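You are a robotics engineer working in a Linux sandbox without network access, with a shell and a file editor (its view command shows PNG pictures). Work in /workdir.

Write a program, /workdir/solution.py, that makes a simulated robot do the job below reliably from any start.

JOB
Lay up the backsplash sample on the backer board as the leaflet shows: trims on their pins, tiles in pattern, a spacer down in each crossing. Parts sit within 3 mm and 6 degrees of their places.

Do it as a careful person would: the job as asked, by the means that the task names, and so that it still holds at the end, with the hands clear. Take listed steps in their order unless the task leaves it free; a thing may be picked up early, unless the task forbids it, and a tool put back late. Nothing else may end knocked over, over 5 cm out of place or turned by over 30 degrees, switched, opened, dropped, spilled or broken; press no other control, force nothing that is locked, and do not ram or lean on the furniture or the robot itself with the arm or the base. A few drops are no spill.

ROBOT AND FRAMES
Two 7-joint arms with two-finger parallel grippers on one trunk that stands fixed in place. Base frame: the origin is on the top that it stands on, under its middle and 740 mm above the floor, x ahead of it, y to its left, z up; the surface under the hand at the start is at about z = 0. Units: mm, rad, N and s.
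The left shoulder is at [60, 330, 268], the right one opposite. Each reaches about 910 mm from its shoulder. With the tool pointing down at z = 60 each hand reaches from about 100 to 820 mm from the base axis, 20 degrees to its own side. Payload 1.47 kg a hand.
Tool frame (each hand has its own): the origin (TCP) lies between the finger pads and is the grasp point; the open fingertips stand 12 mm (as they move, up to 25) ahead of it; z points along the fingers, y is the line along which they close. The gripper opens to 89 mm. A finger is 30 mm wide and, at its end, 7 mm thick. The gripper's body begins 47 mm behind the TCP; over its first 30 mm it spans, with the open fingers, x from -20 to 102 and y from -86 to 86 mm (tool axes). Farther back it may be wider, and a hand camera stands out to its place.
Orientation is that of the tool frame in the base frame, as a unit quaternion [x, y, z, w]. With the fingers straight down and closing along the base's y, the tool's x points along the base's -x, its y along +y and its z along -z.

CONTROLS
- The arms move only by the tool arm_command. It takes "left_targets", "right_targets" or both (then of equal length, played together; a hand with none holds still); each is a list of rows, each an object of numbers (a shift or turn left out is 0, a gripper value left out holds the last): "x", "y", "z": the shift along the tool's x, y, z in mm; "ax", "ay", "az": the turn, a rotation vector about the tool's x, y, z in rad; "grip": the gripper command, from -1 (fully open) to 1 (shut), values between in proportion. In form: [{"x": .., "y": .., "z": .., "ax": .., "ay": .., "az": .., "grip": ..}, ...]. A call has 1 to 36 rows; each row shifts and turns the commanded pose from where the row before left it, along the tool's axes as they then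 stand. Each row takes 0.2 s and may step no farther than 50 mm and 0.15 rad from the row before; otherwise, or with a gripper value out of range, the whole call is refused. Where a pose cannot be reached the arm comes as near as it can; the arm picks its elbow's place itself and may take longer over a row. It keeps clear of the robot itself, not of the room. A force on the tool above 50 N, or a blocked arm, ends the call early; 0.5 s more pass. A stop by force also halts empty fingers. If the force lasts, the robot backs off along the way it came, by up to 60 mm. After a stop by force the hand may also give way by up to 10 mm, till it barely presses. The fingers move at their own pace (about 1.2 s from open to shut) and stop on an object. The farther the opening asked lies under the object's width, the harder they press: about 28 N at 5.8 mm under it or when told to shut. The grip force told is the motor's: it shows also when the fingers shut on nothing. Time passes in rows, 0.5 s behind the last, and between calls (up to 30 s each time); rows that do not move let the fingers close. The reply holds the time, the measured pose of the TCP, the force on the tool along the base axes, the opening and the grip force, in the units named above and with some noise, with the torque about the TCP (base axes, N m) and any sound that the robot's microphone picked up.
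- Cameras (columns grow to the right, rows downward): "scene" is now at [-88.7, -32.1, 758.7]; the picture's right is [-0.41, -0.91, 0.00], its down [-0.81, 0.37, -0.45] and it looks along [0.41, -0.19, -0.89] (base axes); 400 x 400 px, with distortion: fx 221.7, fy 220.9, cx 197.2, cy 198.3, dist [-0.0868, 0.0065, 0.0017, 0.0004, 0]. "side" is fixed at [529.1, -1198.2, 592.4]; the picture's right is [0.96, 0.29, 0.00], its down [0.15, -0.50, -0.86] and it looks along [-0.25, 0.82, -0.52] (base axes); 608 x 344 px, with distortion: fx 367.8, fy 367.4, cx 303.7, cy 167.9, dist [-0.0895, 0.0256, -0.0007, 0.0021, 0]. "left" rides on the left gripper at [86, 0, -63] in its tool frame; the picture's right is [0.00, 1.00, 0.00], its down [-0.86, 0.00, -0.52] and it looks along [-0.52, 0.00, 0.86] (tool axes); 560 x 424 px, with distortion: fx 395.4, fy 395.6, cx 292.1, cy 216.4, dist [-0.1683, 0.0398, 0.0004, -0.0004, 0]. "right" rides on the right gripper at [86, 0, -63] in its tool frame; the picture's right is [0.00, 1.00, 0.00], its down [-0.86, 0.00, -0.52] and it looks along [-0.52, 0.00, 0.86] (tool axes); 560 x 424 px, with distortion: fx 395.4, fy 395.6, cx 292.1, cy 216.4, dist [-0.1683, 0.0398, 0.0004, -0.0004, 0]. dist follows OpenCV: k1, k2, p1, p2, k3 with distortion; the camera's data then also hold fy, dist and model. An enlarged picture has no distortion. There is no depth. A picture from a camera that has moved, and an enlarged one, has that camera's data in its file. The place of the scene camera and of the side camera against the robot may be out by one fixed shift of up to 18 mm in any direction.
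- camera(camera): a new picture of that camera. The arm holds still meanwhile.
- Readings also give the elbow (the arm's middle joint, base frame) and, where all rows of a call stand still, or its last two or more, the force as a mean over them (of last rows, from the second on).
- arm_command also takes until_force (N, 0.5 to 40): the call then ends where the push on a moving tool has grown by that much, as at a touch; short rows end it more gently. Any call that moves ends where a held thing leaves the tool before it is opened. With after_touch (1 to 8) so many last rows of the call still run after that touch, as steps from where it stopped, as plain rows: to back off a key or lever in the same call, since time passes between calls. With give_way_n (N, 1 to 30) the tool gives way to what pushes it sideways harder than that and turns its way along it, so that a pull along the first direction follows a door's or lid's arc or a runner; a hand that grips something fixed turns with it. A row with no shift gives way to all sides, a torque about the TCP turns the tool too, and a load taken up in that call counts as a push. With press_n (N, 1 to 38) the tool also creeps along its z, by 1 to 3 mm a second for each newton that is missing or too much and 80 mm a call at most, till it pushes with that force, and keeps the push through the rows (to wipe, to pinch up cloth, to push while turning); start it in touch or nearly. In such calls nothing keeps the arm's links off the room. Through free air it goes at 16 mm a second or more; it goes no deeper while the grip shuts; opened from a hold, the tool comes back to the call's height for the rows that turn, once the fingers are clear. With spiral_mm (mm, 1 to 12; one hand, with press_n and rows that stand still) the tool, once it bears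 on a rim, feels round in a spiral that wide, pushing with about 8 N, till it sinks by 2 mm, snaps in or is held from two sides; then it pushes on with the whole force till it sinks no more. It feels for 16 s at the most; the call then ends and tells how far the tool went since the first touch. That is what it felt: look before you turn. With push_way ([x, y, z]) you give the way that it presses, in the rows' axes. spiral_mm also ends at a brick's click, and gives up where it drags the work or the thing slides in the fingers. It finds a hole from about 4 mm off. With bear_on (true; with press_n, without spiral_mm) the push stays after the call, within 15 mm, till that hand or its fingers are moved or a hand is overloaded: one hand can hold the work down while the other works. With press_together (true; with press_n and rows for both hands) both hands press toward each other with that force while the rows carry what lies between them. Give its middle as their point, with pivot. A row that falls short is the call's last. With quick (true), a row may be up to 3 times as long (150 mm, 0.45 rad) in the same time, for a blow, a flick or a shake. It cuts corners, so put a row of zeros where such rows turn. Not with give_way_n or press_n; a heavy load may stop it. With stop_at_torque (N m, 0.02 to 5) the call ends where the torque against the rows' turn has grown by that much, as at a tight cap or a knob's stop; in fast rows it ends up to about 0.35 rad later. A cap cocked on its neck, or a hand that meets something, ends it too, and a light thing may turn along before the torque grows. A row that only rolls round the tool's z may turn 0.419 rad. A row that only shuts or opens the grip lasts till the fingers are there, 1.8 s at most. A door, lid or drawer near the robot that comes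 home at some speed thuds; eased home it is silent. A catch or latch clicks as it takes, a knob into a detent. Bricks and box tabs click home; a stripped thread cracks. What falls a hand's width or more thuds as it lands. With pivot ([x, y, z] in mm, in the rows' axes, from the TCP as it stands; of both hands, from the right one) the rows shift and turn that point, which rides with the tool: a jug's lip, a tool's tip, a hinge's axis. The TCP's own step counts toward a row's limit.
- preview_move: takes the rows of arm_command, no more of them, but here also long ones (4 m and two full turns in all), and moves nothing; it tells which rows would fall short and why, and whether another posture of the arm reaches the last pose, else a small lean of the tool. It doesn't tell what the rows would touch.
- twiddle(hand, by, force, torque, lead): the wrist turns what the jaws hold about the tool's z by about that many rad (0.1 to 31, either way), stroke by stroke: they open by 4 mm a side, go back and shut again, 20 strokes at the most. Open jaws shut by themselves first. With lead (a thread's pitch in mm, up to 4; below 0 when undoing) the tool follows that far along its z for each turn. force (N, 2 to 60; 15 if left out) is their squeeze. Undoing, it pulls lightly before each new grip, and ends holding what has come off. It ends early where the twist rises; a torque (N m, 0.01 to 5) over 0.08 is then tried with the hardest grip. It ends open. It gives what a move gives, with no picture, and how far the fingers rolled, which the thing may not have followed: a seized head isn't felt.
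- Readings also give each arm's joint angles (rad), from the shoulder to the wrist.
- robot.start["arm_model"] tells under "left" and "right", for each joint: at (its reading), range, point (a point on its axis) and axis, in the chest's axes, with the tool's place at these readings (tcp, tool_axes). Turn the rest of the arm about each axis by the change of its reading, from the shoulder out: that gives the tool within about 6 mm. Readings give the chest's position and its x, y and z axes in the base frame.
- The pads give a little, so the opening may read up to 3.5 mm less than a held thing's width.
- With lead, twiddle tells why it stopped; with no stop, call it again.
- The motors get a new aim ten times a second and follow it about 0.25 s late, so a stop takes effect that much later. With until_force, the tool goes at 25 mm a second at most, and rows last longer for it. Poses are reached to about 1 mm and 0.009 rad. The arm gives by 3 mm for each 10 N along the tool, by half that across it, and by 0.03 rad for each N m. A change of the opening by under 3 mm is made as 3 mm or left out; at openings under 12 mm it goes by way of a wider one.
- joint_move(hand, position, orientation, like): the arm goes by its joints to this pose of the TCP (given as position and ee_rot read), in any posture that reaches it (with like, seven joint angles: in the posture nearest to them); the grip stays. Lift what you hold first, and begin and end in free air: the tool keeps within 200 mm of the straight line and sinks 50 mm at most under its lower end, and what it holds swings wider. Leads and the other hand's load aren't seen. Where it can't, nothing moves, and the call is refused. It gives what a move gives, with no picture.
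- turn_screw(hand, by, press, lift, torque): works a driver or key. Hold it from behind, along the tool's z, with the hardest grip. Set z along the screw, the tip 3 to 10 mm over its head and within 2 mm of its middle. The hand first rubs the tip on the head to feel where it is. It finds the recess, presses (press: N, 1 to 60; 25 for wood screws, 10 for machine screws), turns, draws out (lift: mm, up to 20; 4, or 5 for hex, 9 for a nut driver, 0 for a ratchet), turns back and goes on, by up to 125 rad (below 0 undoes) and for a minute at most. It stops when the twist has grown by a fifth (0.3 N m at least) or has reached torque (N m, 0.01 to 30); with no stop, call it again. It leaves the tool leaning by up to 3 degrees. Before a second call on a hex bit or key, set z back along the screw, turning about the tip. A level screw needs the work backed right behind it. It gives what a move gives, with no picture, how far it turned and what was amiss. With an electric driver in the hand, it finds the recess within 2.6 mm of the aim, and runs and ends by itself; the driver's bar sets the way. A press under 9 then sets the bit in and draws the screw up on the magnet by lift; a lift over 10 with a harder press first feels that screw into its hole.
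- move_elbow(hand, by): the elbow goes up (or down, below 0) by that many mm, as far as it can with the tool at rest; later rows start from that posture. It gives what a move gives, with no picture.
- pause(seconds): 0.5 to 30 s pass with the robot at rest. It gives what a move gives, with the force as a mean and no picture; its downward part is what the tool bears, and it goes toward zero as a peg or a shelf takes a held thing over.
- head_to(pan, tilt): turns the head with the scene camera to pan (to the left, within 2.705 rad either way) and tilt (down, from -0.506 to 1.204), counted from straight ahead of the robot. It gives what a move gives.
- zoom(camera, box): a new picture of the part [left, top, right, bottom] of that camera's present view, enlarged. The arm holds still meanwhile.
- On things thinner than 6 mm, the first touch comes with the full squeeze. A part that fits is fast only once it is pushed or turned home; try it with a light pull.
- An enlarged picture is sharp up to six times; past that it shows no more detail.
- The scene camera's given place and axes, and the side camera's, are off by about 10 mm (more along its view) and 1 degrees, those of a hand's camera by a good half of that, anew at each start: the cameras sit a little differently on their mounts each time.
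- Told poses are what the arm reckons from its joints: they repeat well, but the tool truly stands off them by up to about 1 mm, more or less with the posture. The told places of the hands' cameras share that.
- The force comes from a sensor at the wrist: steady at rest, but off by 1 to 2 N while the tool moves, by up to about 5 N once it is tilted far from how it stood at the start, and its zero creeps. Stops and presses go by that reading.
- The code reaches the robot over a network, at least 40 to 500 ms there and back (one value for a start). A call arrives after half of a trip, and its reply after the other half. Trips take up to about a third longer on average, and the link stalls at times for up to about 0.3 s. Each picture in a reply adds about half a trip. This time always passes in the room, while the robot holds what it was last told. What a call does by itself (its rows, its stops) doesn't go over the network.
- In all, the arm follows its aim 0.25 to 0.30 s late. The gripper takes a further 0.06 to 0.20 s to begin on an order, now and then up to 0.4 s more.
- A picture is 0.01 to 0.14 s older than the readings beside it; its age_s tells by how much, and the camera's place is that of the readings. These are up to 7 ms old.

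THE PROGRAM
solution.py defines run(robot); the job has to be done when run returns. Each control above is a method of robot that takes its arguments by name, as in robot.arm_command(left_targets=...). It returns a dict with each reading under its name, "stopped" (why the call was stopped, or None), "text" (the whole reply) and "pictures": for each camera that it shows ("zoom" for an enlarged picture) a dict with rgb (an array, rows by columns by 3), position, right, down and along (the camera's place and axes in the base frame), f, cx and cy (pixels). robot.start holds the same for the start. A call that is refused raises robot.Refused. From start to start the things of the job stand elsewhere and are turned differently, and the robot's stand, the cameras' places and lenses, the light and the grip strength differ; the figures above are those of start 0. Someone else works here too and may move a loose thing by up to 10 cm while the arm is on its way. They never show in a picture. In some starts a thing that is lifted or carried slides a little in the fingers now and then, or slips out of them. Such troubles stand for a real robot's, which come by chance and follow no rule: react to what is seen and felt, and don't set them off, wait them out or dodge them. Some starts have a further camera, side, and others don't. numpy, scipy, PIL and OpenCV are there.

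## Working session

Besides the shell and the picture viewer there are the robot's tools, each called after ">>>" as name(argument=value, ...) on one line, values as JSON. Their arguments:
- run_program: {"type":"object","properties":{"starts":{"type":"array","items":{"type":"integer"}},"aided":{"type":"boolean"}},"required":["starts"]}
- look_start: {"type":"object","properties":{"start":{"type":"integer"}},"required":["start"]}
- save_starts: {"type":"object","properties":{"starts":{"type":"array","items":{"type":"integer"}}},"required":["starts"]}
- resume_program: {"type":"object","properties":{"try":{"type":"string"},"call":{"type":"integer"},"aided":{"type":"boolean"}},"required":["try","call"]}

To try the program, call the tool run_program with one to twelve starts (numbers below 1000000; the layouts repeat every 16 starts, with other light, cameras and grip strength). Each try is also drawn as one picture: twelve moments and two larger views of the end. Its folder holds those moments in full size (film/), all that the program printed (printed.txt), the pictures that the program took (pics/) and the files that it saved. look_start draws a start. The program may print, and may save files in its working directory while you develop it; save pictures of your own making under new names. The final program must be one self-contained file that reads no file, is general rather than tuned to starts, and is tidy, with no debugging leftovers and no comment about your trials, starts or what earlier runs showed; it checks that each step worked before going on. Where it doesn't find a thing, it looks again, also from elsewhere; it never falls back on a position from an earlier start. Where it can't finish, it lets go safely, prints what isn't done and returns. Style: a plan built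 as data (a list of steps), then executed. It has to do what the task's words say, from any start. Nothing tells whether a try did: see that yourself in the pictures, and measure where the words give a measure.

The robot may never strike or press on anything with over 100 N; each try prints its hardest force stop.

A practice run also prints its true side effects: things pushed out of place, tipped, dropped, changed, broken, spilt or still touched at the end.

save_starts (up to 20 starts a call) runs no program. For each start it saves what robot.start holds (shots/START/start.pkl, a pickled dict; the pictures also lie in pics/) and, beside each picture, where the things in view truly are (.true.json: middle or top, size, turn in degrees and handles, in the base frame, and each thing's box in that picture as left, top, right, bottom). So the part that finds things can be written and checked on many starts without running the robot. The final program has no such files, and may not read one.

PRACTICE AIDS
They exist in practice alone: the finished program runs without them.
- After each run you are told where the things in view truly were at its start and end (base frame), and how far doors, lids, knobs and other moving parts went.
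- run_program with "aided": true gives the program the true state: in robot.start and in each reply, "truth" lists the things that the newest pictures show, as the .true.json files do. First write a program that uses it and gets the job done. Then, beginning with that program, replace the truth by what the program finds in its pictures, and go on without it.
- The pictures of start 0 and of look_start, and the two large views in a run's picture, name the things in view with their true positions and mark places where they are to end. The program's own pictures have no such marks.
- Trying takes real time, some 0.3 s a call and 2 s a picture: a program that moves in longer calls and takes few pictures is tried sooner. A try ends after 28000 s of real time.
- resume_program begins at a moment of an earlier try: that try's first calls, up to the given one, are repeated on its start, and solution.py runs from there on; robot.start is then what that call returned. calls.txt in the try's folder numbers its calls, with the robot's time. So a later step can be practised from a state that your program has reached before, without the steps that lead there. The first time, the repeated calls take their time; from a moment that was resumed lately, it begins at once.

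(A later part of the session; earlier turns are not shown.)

View /tmp/v.png

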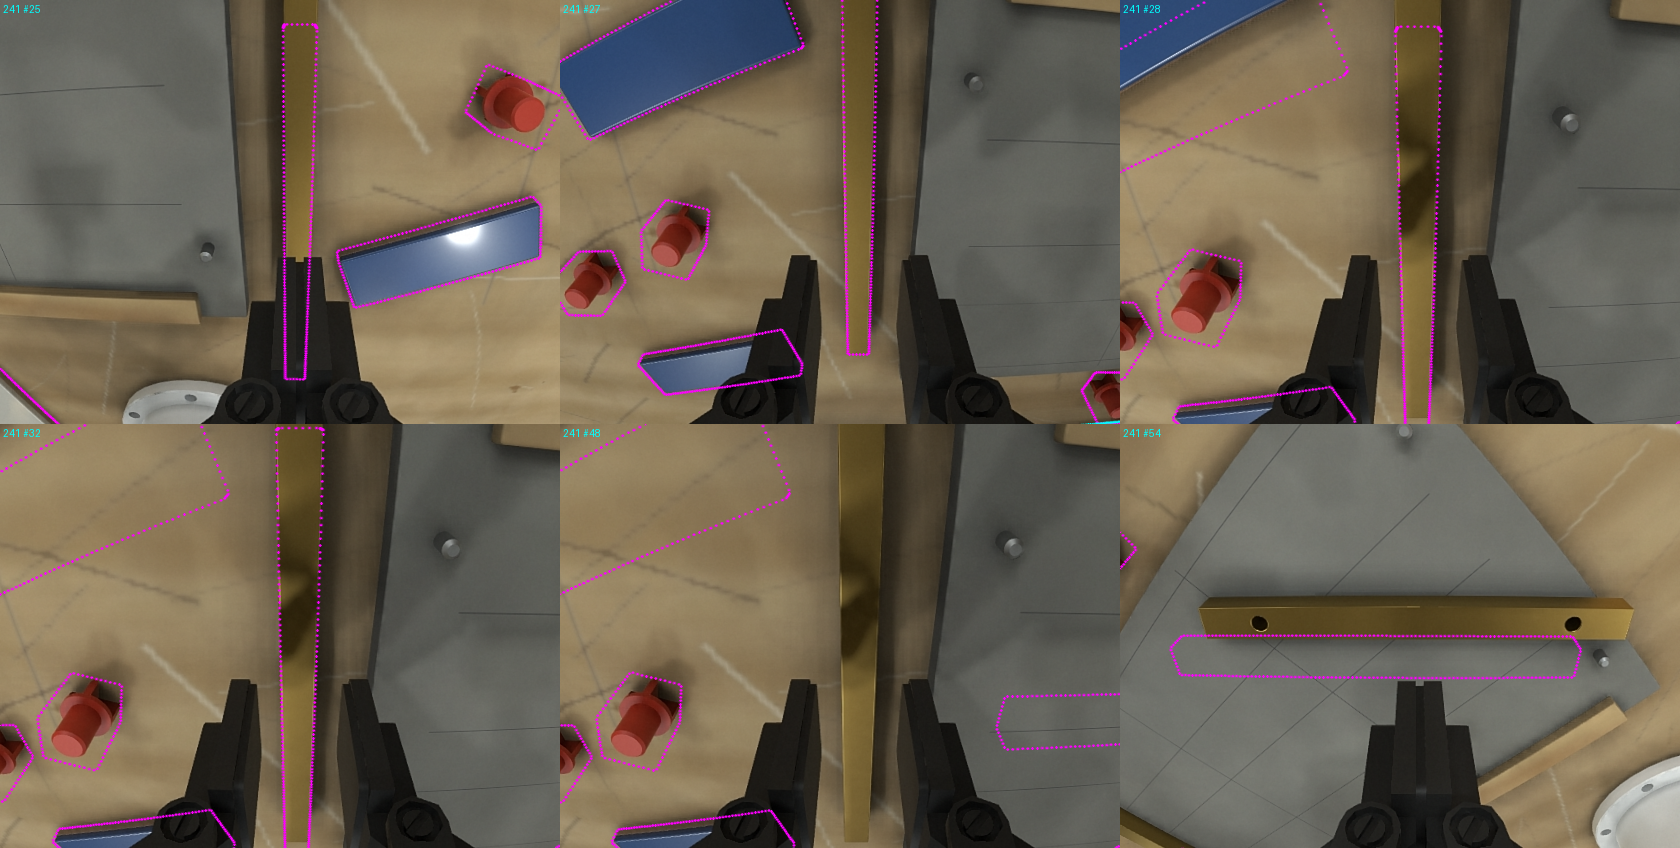

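```bash
cd /workdir && ls && wc -l src/* && cat src/p1_geometry.py src/p2_things.py
```

```text
dev
main.py
pics
runs
shots
solution.py
src
start0
   240 src/p1_geometry.py
   174 src/p2_things.py
   224 src/p3_vision.py
   256 src/p4_arm.py
   235 src/p5_mover.py
   424 src/p6_bench.py
   275 src/p7_handler.py
   267 src/p8_job.py
  2095 total
"""Lay up the backsplash sample: two trims, twelve tiles and six spacers on the backer board.

The hand cameras find the board, the leaflet (an obstacle) and the loose parts, and are calibrated
on the board's own lines.  PLAN is then worked off step by step.  Every part is lined up with the
board in one picture, set down by touch and looked at again before the next step begins.

Units are mm and rad.  Poses are 4 x 4 matrices, in the base frame unless said otherwise.
"""
import copy
import itertools
from dataclasses import dataclass, field, replace

import cv2
import numpy as np
from scipy.ndimage import gaussian_filter1d
from scipy.optimize import linprog
from scipy.spatial import ConvexHull
from scipy.spatial.transform import Rotation

# ------------------------------------------------------------------------------------ geometry

PI = np.pi
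FINGERS_DOWN = np.diag([1.0, -1.0, -1.0, 1.0])


def pose(x=0.0, y=0.0, z=0.0, yaw=0.0):
    c, s = np.cos(yaw), np.sin(yaw)
    return np.array([[c, -s, 0, x], [s, c, 0, y], [0, 0, 1, z], [0, 0, 0, 1.0]])


def twist(change):
    """The pose given by a shift and a rotation vector."""
    result = np.eye(4)
    result[:3, :3] = cv2.Rodrigues(np.array(change[3:], float))[0]
    result[:3, 3] = change[:3]
    return result


def untwist(frame):
    return np.concatenate([frame[:3, 3], cv2.Rodrigues(frame[:3, :3])[0].ravel()])


def frame_of(position, axes):
    result = np.eye(4)
    result[:3, :3] = Rotation.from_matrix(np.transpose(axes)).as_matrix()
    result[:3, 3] = position
    return result


def inverse(frame):
    return np.linalg.inv(frame)


def apply(frame, points):
    return np.asarray(points, float) @ frame[:3, :3].T + frame[:3, 3]


def heading(frame):
    return np.arctan2(frame[1, 0], frame[0, 0])


def level(frame):
    return pose(*frame[:3, 3], heading(frame))


def tilt(frame):
    return np.arccos(min(abs(frame[2, 2]), 1))


def raised(frame, by):
    return pose(z=by) @ frame


def at_height(frame, z):
    return raised(frame, z - frame[2, 3])


def wrap(angle, period=2 * PI):
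    return (angle + period / 2) % period - period / 2


def pitched(angle):
    return twist([0, 0, 0, 0, angle, 0])


def rolled(angle):
    return twist([0, 0, 0, angle, 0, 0])


def turned_like(frame, model, period):
    """The frame, turned by whole periods to head as nearly as it can like the model."""
    turn = heading(model) - heading(frame)
    return frame @ pose(yaw=turn - wrap(turn, period))


def norm(vectors):
    return np.linalg.norm(vectors, axis=-1)


def unit(vectors):
    return vectors / np.maximum(norm(vectors), 1e-9)[..., None]


def apart(a, b):
    """The level distance between two poses."""
    return norm(a[:2, 3] - b[:2, 3])


def alike(a, b, distance, degrees):
    change = untwist(inverse(a) @ b)
    return norm(change[:3]) < distance and norm(change[3:]) < np.radians(degrees)


def between(a, b, step, turn):
    """Poses on the straight way from a to b, the last being b, at most step and turn apart."""
    change = untwist(inverse(a) @ b)
    count = int(np.ceil(max(norm(change[:3]) / step, norm(change[3:]) / turn, 1e-6)))
    return [a @ twist(change * k / count) for k in range(1, count + 1)]


def lattice(xs, ys, zs):
    return np.array(list(itertools.product(xs, ys, zs)), float)


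class Solid:
    """A convex body."""

    def __init__(self, corners):
        self.hull = ConvexHull(corners)
        self.planes = np.unique(self.hull.equations.round(5), axis=0)
        self.middle = (self.hull.max_bound + self.hull.min_bound) / 2
        self.half = (self.hull.max_bound - self.hull.min_bound) / 2
        self.frame = np.eye(4)
        self.depth = 1.0        # it hides a point if it is met within this share of the way there

    def at(self, frame):
        moved = copy.copy(self)
        moved.frame = frame @ self.frame
        return moved

    def grown(self, by):
        larger = copy.copy(self)
        larger.planes, larger.half = self.planes - (0, 0, 0, by), self.half + by
        return larger

    def as_backdrop(self):
        """The body as one that also hides what is in front of it, by being of the same colour."""
        backdrop = copy.copy(self)
        backdrop.depth = np.inf
        return backdrop

    def distance(self, points):
        """How far the points lie from the body's bounding box."""
        local = apply(inverse(self.frame), points) - self.middle
        return norm(np.maximum(np.abs(local) - self.half, 0))

    def passage(self, starts, ends):
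        """The share of their way at which rays enter the body; infinite where they miss it."""
        back = inverse(self.frame)
        starts = apply(back, starts)
        rate = (apply(back, ends) - starts) @ self.planes[:, :3].T
        cut = -(0.15 + self.planes[:, 3] + starts @ self.planes[:, :3].T) / np.where(rate == 0, 1e-9, rate)
        enter = np.where(rate < 0, cut, 0).max(axis=-1)
        return np.where(enter < np.where(rate >= 0, cut, np.inf).min(axis=-1), enter, np.inf)

    def hides(self, eye, points):
        return self.passage(eye, points) < self.depth

    def top(self, points):
        """The height of the body's upper side over or under the points; zero beside it."""
        feet = points * (1, 1, 0)
        return np.maximum(100.15 - 100 * self.passage(feet + (0, 0, 100), feet), 0)


def block(*layers):
    """A body about the z axis from layers of (half length, half width, z)."""
    return Solid(np.vstack([lattice((-x, x), (-y, y), (z,)) for x, y, z in layers]))


def box(half_length, half_width, bottom, top):
    return block((half_length, half_width, bottom), (half_length, half_width, top))


def drum(*layers):
    """A round body about the z axis from layers of (radius, z)."""
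    angles = np.arange(32) * PI / 16
    return Solid([(r * np.cos(a), r * np.sin(a), z) for r, z in layers for a in angles])


# A sketch is an array of marks by which a thing is recognised.  Each mark holds a point, the way
# its edge runs, the normals of the two faces that meet there, and a tint: weights on the logarithms
# of red, green and blue whose sum falls by about one across the edge, from the thing outward.

def stroke(a, b, normals, tint, step):
    a, b = np.array(a, float), np.array(b, float)
    count = max(1, round(norm(b - a) / step))
    return np.array([[a + (b - a) * (k + 0.5) / count, unit(b - a), *normals, tint]
                     for k in range(count)])


def drawn_line(a, b, tint, step):
    return stroke(a, b, ((0, 0, 1), (0, 0, -1)), tint, step)


def placed_sketch(frame, sketch):
    moved = sketch.copy()
    moved[:, :4] = sketch[:, :4] @ frame[:3, :3].T
    moved[:, 0] += frame[:3, 3]
    return moved


def outline(solid, tint, step):
    hull, strokes = solid.hull, []
    for face, neighbours in enumerate(hull.neighbors):
        for corner, other in enumerate(neighbours):
            normals = hull.equations[[face, other], :3]
            if face < other and normals[0] @ normals[1] < 0.999:
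                a, b = hull.points[np.delete(hull.simplices[face], corner)]
                strokes.append(stroke(a, b, normals, tint, step))
    return placed_sketch(solid.frame, np.concatenate(strokes))


@dataclass
class Model:
    """What a thing looks like: its sketch, and the bodies of it that may hide some of its marks."""
    sketch: np.ndarray
    bodies: tuple = ()


def rim_probes(half_length, half_width, inside, outside, step):
    """Pairs of points just inside and just outside a rectangle."""
    pairs = []
    for sign in (-1, 1):
        for x in np.linspace(inside - half_length, half_length - inside, round(2 * half_length / step)):
            pairs.append([(x, sign * (half_width - inside)), (x, sign * (half_width + outside))])
        for y in np.linspace(inside - half_width, half_width - inside, max(3, round(2 * half_width / step))):
            pairs.append([(sign * (half_length - inside), y), (sign * (half_length + outside), y)])
    return np.array(pairs)


# -------------------------------------------------------------------------- the things and the plan

@dataclass(eq=False)
class Kind:
    """A sort of part.  Its frame lies in the middle of its underside, x along its length."""
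    name: str
    body: Solid
    model: Model
    tint: np.ndarray
    hue: tuple                  # ranges of log(red / green) and log(green / blue) against grey
    width: float                # between the finger pads
    tip_height: float           # of the fingertips over its underside, when it is held
    shifts: tuple               # how far from its middle, toward the camera, it may be gripped
    probes: np.ndarray = None
    symmetry: float = PI
    sides: int = 2              # the number of ways round that the hand can take it
    leans: tuple = (0,)         # of the hand that takes it, about the line between the pads
    fallen_from: "Kind" = None  # for a part on its side: the kind that it is when upright
    righting: np.ndarray = field(default_factory=pose)      # let go in this pose, it comes to rest upright

    @property
    def upright(self):
        return self.fallen_from or self

    @property
    def is_spacer(self):
        return self.probes is None

    @property
    def height(self):
        return 2 * self.body.half[2]

    def has_shape_of(self, other):
        return self.upright.width == other.upright.width

    def footprint(self, margin, z=0.0):
        """Points all over its underside, widened by the margin."""
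        return lattice(*(np.linspace(-half, half, int(half / 3) + 2) for half in self.body.half[:2] + margin), (z,))


def tile_kind(name, width, tint, hue):
    half, tint = width / 2, np.array(tint)
    glaze = block((51.9, half - 0.1, 5.3), (51.9, half - 0.1, 7.9), (50.8, half - 1.2, 9))
    return Kind(name, box(52, half, 0, 9), Model(outline(glaze, tint, 3)), tint, hue, width, 0.6,
                (0, 15, -15, 30), rim_probes(52, half, 3, 5, 9))


def trim_kind(name, lie, hole_ends, **grip):
    """A brass bar with two holes, which show at the given heights of the upright bar."""
    bar, tint = box(98, 8, 0, 12).at(lie), np.array([0, 3.0, -3.0])
    holes = [outline(drum((3.85, z - 0.05), (3.85, z + 0.05)).at(lie @ pose(x)), (-0.6, -0.6, 0), 1)
             for x in (-70, 70) for z in hole_ends]
    body = Solid(apply(lie, bar.hull.points))
    return Kind(name, body, Model(np.concatenate([outline(body, tint, 3), *holes]), [body]), tint,
                ((0.0, 0.45), (0.39, 2.0)), 2 * body.half[1], shifts=(5, 20, 35),
                probes=rim_probes(98, 8, 3, 13, 11), **grip)


def spacer_kind(name, body, lie, **grip):
    """A cross of blades under a flange and a knob.  The roll of a fallen one's blades is left open."""
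    blade, tint = block((11, 0.75, 0), (11, 1.5, 2.3), (11, 1.5, 9)), np.array([1.4, -1.4, 0])
    head = [drum((11, 9), (11, 10.5)), drum((7, 10), (7, 26.6), (5.6, 28))]
    cross = [blade, blade.at(pose(yaw=PI / 2))]
    drawn, plain = (head, [drum((11, 0), (11, 9))]) if tilt(lie) else (cross + head, [])
    model = Model(np.concatenate([outline(lump.at(lie), tint, 1) for lump in drawn]),
                  [lump.at(lie).as_backdrop() for lump in drawn + plain])
    return Kind(name, body, model, tint, ((0.55, 3.0), (-0.4, 0.4)), 14, **grip)


GREEN = tile_kind("green tile", 50, (-3.5, 3.5, 0), ((-0.7, -0.11), (0.03, 0.45)))
WHITE = tile_kind("white tile", 50, (0, 0, 2.2), ((-0.08, 0.07), (-0.1, 0.1)))
LINER = tile_kind("blue liner", 34, (-1.8, 0, 1.8), ((-1.5, -0.04), (-1.2, -0.14)))
TRIM = trim_kind("trim", pose(), [12], tip_height=1.2)
SPACER = spacer_kind("spacer", box(11, 11, 0, 28), pose(),
                     tip_height=11.6, shifts=(0,), symmetry=PI / 2, sides=8, leans=(0, 0.22, -0.22))
ON_ITS_EDGE = pose(0, 6, 8) @ rolled(PI / 2)
ON_ITS_RIMS = pose(-2.75, 0, 10.67) @ pitched(1.815) @ pose(z=-10.5)
FALLEN = {
    TRIM: trim_kind("fallen trim", ON_ITS_EDGE, [0, 12], tip_height=8.0, fallen_from=TRIM,
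                    righting=pose(0, -8, 1.5) @ rolled(PI / 4) @ pose(0, 8) @ inverse(ON_ITS_EDGE)),
    SPACER: spacer_kind("fallen spacer", box(15.6, 11, 0, 24), ON_ITS_RIMS, tip_height=1.2, shifts=(12.5,),
                        symmetry=2 * PI, sides=1, leans=(-0.28,), fallen_from=SPACER,
                        righting=pose(9.5) @ pitched(0.35) @ pose(-9.5) @ inverse(ON_ITS_RIMS)),
}
KINDS = (GREEN, WHITE, LINER, TRIM, SPACER)

# The board's frame lies on the table under its middle, x along the batten and y away from it.
BOARD_TOP = 12.0
SLAB = block((185, 115, 0), (185, 115, 11), (184, 114, BOARD_TOP))
BATTEN = block((160, 9, 11), (160, 9, 18), (159.2, 8.2, 19)).at(pose(y=-104))
PINS = [box(4, 4, 11, 22).at(pose(x, y)) for x in (-169.4, 169.4) for y in (-67, 73)]
NOT_WOOD = np.array([-2.8, 0, 2.8])
WOOD_HUE = ((0.07, 0.26), (0.14, 0.36))
INK = np.array([-4.0, -4.0, -4.0])
BOARD_SKETCH = np.concatenate(
    [[mark for mark in outline(SLAB, NOT_WOOD, 5) if mark[0, 1] > -110 or abs(mark[0, 0]) > 165],
     [mark for mark in outline(BATTEN, -NOT_WOOD, 6) if mark[0, 1] > -97 or abs(mark[0, 0]) > 159]]
    + [drawn_line((-157, y, BOARD_TOP), (157, y, BOARD_TOP), INK, 4) for y in (-43, 11, 49, 103)]
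    + [drawn_line((x, -88, BOARD_TOP), (x, 104, BOARD_TOP), INK, 4) for x in (-54, 54)])
BOARD_PROBES = np.array(
    [pair for pair in rim_probes(185, 115, 6, 14, 20) if pair[1, 1] > -115]
    + [[(x, -88), (x, -104)] for x in range(-150, 151, 20)]
    + [[(s * 174, y), (s * 146, y)] for s in (-1, 1) for y in (-101, -104, -107, -110)])

# The leaflet is a card that leans back on a foot; its frame lies in the middle of its lower edge.
CARD = box(212, 150, -3, 0).at(twist([0, 75, 130, PI / 3, 0, 0]))
CARD_FOOT = box(213, 50, 0, 165).at(pose(y=150))
CARD_MODEL = Model(np.array([mark for mark in outline(CARD, NOT_WOOD, 8) if mark[0, 2] < 90]))
LEAFLET_SHAPE = Solid(np.vstack([lattice((-222, 222), (-8, 205), (-1,)), lattice((-222, 222), (145, 160), (272,))]))
LEAFLET_PROBES = np.array(
    [[(x, 7), (x, -7)] for x in range(-200, 201, 20)]
    + [[(s * 202, y), (s * 222, y)] for s in (-1, 1) for y in (3, 6, 9, 12)])

JOINT = 4.0
FINGER_ROOM = 15.0


@dataclass(frozen=True)
class Step:
    """One part and its place on the board."""
    name: str
    kind: Kind
    x: float
    y: float
    yaw: float = 0.0
    lead: float = 0.0           # a tile is set down this far out, for the finger, and pushed home
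    then_check: bool = False    # whether the whole board is looked over after this step

    @property
    def place(self):
        return pose(self.x, self.y, BOARD_TOP, self.yaw)


def row(number, y, ends, middle, lead=FINGER_ROOM - JOINT):
    places = (("left", -108.2, ends), ("right", 108.2, ends), ("middle", 0, middle))
    return [Step(f"{side} {kind.name} of row {number}", kind, x, y, lead=lead) for side, x, kind in places]


def checked(*steps):
    return [*steps[:-1], replace(steps[-1], then_check=True)]


PLAN = [
    Step("left trim", TRIM, -169.4, 3, PI / 2),
    Step("right trim", TRIM, 169.4, 3, PI / 2),
    *checked(*row(1, -69.9, ends=WHITE, middle=GREEN, lead=FINGER_ROOM),
             *row(2, -15.7, ends=GREEN, middle=WHITE),
             *row(3, 30.5, ends=LINER, middle=LINER),
             *row(4, 76.7, ends=WHITE, middle=GREEN)),
    *checked(*(Step(f"{side} spacer over row {number}", SPACER, x, y)
               for number, y in ((1, -42.8), (2, 11.4), (3, 49.6)) for side, x in (("left", -54), ("right", 54)))),
]


@dataclass(eq=False)
class Part:
    kind: Kind
    at: np.ndarray
    seen_from: float = np.inf   # the camera's distance when it was measured

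    @property
    def solid(self):
        return self.kind.body.at(self.at)

    def may_be(self, kind, at):
        """Whether something of that kind at that pose has to be this part."""
        overlaps = self.solid.distance(at[:3, 3]) < 3 and abs((at - self.at)[2, 3]) < 3
        return kind.has_shape_of(self.kind) and (overlaps or apart(at, self.at) < 20)


class Setback(Exception):
    """Something did not go as meant; the step may be tried again."""
```

```bash
cd /workdir && cat src/p3_vision.py
```

```text
# -------------------------------------------------------------------------------------- vision

def spread(x, y, z, roll, pitch, yaw):
    """How far a guessed pose may be out, in mm and degrees."""
    return np.array([x, y, z, *np.radians([roll, pitch, yaw])])


def settle(errors, spreads, scale):
    """Robust least squares for changes that are expected to be within spreads of zero."""
    change = np.zeros(len(spreads))
    steps = np.eye(len(spreads)) * 1e-3
    for _ in range(4):
        now = errors(change * spreads)
        slope = np.array([errors((change + step) * spreads) - now for step in steps]).T * 1e3
        move = np.zeros(len(spreads))
        for _ in range(4):
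            weighted = slope.T / (1 + ((now + slope @ move) / scale) ** 2) ** 2
            move = -np.linalg.solve(weighted @ slope + np.eye(len(spreads)), weighted @ now + change)
        change += move
        if np.abs(slope @ move).max(initial=0) < 0.5:
            break
    return change * spreads


def strongest(profiles, is_line, offsets, expected, reaches, least):
    """Where each profile falls (or, for a line, peaks) most within reach; not a number if nowhere."""
    response = np.where(is_line[:, None], -gaussian_filter1d(profiles, 2.2, order=2) * 20,
                        -gaussian_filter1d(profiles, 2.0, order=1) * 7)
    before, peak, after = response[:, :-2], response[:, 1:-1], response[:, 2:]
    distance = np.abs(offsets[1:-1] - np.reshape(expected, (-1, 1))) / reaches[:, None]
    merit = np.minimum(peak, 1.2) * (1 - 0.4 * distance)
    merit *= (peak > least) & (peak >= before) & (peak > after) & (distance <= 1)
    best = np.arange(len(merit)), merit.argmax(axis=1)
    bend = np.minimum(before[best] - 2 * peak[best] + after[best], -1e-9)
    return np.where(merit[best] > 0, offsets[1:-1][best[1]] + 0.25 * (before[best] - after[best]) / bend, np.nan)


@dataclass
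class Match:
    """The marks of a sketch that were found in a picture."""
    points: np.ndarray
    pixels: np.ndarray
    normals: np.ndarray
    in_view: int


@dataclass
class Fit:
    at: np.ndarray
    match: Match
    hits: int
    pinning: int                # the hits that would tell of a shift in the way that shows least

    @property
    def support(self):
        return self.hits / max(self.match.in_view, 1)

    @property
    def merit(self):
        return 2 * self.hits - self.match.in_view


class Picture:
    """A hand camera's picture, with what is needed to measure in it."""

    def __init__(self, shot, arm):
        self.arm = arm
        self.rgb = shot["rgb"]
        self.told = frame_of(shot["position"], [shot["right"], shot["down"], shot["along"]])
        self.focal = np.array([shot["f"], shot.get("fy", shot["f"])])
        self.centre = np.array([shot["cx"], shot["cy"]])
        self.lens = shot.get("dist", np.zeros(5))
        self.tool = arm.tool
        self.fingers = [finger.at(arm.tool) for finger in finger_shapes(arm.opening)]
        self.logs = np.log(self.rgb.astype(np.float32) + 3)

    @property
    def camera(self):
        return self.told @ self.arm.mount

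    @property
    def eye(self):
        return self.camera[:3, 3]

    def pixels(self, points, camera=None):
        local = apply(inverse(self.camera if camera is None else camera), points)
        depth = np.maximum(local[..., 2], 1e-3)
        x, y = np.clip(local[..., 0] / depth, -1.3, 1.3), np.clip(local[..., 1] / depth, -1.3, 1.3)
        k1, k2, p1, p2, k3 = self.lens
        r2 = x * x + y * y
        gain = 1 + r2 * (k1 + r2 * (k2 + r2 * k3))
        bent = [x * gain + 2 * p1 * x * y + p2 * (r2 + 2 * x * x),
                y * gain + 2 * p2 * x * y + p1 * (r2 + 2 * y * y)]
        return np.stack(bent, axis=-1) * self.focal + self.centre

    def shows(self, points, solids=()):
        pixels, eye = self.pixels(points), self.eye
        shown = ((pixels > 4) & (pixels < np.array(self.rgb.shape[1::-1]) - 5)).all(axis=-1)
        for solid in (*self.fingers, *solids):
            shown[shown] = ~solid.hides(eye, points[shown])
        return shown

    def sample(self, pixels):
        pixels = pixels.astype(np.float32)
        return cv2.remap(self.logs, pixels[..., 0], pixels[..., 1], cv2.INTER_LINEAR,
                         borderMode=cv2.BORDER_REPLICATE)

    def tones(self, points):
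        """The logarithms of the colours at the points, counted from the board's grey."""
        return self.sample(self.pixels(points)[None])[0] - self.arm.grey

    def match(self, model, at, reach, solids):
        """Look for the model's visible marks within reach of where they are expected."""
        marks, eye = placed_sketch(at, model.sketch), self.eye
        facing = np.einsum("nfk,nk->nf", marks[:, 2:4], eye - marks[:, 0]) > 0
        keep = facing[:, 0] != facing[:, 1]
        keep[keep] = self.shows(marks[keep, 0], solids)
        for body in model.bodies:
            keep[keep] = ~body.at(at).hides(eye, marks[keep, 0])
        if not keep.any():
            return Match(np.zeros((0, 3)), np.zeros((0, 2)), np.zeros((0, 2)), 0)
        points, ways, first, second, tints = marks[keep].transpose(1, 0, 2)
        is_line = norm(first + second) < 1e-6
        outward = unit(np.cross(ways, points - eye))
        outward *= np.where(((first + second) * outward).sum(axis=1) < 0, -1, 1)[:, None]
        pixels = self.pixels(points)
        along = unit(self.pixels(points + 0.1 * ways) - pixels)
        normals = along[:, ::-1] * (-1, 1)
        per_mm = ((self.pixels(points + 0.1 * outward) - pixels) * normals).sum(axis=1) * 10
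        normals *= np.sign(per_mm)[:, None]
        reaches = np.clip(reach * np.abs(per_mm), 1.5, 40)
        offsets = np.arange(-np.ceil(reaches.max()) - 4, np.ceil(reaches.max()) + 4.1, 0.5)
        across = pixels[:, None] + normals[:, None] * offsets[:, None]
        slide = along[:, None] * np.where(is_line, 1.6, 0.5)[:, None, None]
        colours = np.mean([self.sample(across + k * slide) for k in range(-2, 3)], axis=0)
        # Edges are picked in the logarithms, which do not mind the light, and placed in plain colours,
        # where blur favours neither side.
        rough = strongest(np.einsum("nsk,nk->ns", colours, tints), is_line, offsets, 0, reaches, 0.28)
        rows = np.flatnonzero(np.isfinite(rough))
        middle = colours[rows, np.searchsorted(offsets, rough[rows])]
        plain = np.einsum("nsk,nk->ns", np.exp(colours[rows] - middle[:, None]), tints[rows])
        fine = strongest(plain, is_line[rows], offsets, rough[rows], np.full(len(rows), 2.0), 0.1)
        found = pixels[rows] + normals[rows] * np.where(np.isfinite(fine), fine, rough[rows])[:, None]
        return Match(model.sketch[keep, 0][rows], found, normals[rows], len(points))

    def errors(self, match, at, camera=None):
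        return ((self.pixels(apply(at, match.points), camera) - match.pixels) * match.normals).sum(axis=1)

    def fit(self, model, guess, spreads, reach, solids=(), pivot=None):
        """The pose near the guess at which the model agrees best with the picture.

        The spreads hold in the axes of the pivot, which is the thing's own frame if left out.
        """
        pivot = guess if pivot is None else pivot
        rest = inverse(pivot) @ guess
        per_mm = self.focal[0] / norm(guess[:3, 3] - self.eye)
        at = guess
        for width in (reach, reach / 2, reach / 4, 1.0):
            match = self.match(model, at, max(width, 1.0), solids)
            change = settle(lambda c: self.errors(match, pivot @ twist(c) @ rest),
                            spreads, max(1.2, width * per_mm))
            at = pivot @ twist(change) @ rest
        hit, *shifted = [np.abs(self.errors(match, at @ shift)) < max(1.4, 0.5 * per_mm)
                         for shift in (pose(), pose(x=3), pose(y=3))]
        return Fit(at, match, hit.sum(), min((hit & ~still).sum() for still in shifted))


def has_hue(tones, hue):
    (least_red, most_red), (least_yellow, most_yellow) = hue
    red, yellow = tones[..., 0] - tones[..., 1], tones[..., 1] - tones[..., 2]
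    return (red > least_red) & (red < most_red) & (yellow > least_yellow) & (yellow < most_yellow)


class TopView:
    """A picture as seen from straight above, on the plane z, in cells of the given size."""

    def __init__(self, picture, z, cell, solids):
        eye, way = picture.eye, picture.camera[:3, 2]
        half = 1.15 * (eye[2] - z)
        middle = eye + way * (z - eye[2]) / way[2]
        steps = np.arange(-half, half, cell)
        self.cell = cell
        self.points = middle + np.stack(np.meshgrid(steps, steps, [0.0], indexing="ij"), axis=-1)[:, :, 0]
        self.valid = picture.shows(self.points, solids)
        self.tones = cv2.GaussianBlur(picture.sample(picture.pixels(self.points)), (0, 0), 0.8)
        self.tones -= picture.arm.grey

    def scan(self, probes, tint, seeds, yaws, least):
        """Poses, best first, at which the tint falls between the probes' points, with their scores."""
        margin = int(norm(probes).max() / self.cell) + 2
        values = np.pad(np.where(self.valid, self.tones @ tint, np.nan), margin, constant_values=np.nan)
        stride, values = values.shape[1], values.ravel().astype(np.float32)
        cells = np.argwhere(seeds)
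        cells = cells[cells.sum(axis=1) % 2 == 0]
        if not len(cells):
            return []
        starts = ((cells + margin) @ (stride, 1))[:, None]
        scores = []
        for yaw in yaws:
            offsets = np.rint(probes @ pose(yaw=yaw)[:2, :2].T / self.cell).astype(int) @ (stride, 1)
            fall = np.clip(values[starts + offsets[:, 0]] - values[starts + offsets[:, 1]], 0, 1)
            scores.append(np.where(np.isnan(fall), 0.15, fall).mean(axis=1))
        best_yaw, scores = np.argmax(scores, axis=0), np.max(scores, axis=0)
        points, found = self.points[cells[:, 0], cells[:, 1]], []
        while scores.max() > least:
            best = scores.argmax()
            at = pose(*points[best, :2], 0, yaws[best_yaw[best]])
            found.append((at, scores[best]))
            scores[(np.abs(apply(inverse(at), points)[:, :2]) < np.abs(probes).max(axis=(0, 1))).all(axis=1)] = 0
        return found

    def guesses(self, kind):
        """Rough poses of the parts of a kind."""
        coloured = (has_hue(self.tones, kind.hue) & self.valid).astype(np.uint8)
        if kind.probes is not None:
            window = round(30 / self.cell)
            seeds = cv2.blur(coloured.astype(np.float32), (window, window)) > 0.3
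            yaws = np.arange(0, PI, 3.6 / kind.body.half[0])
            return [at for at, _ in self.scan(kind.probes, kind.tint, seeds, yaws, 0.52)]
        count, labels = cv2.connectedComponents(coloured)
        blobs = [self.points[labels == label] for label in range(1, count)]
        return [pose(*blob.mean(axis=0)[:2]) for blob in blobs if 180 < len(blob) * self.cell ** 2 < 2200]
```

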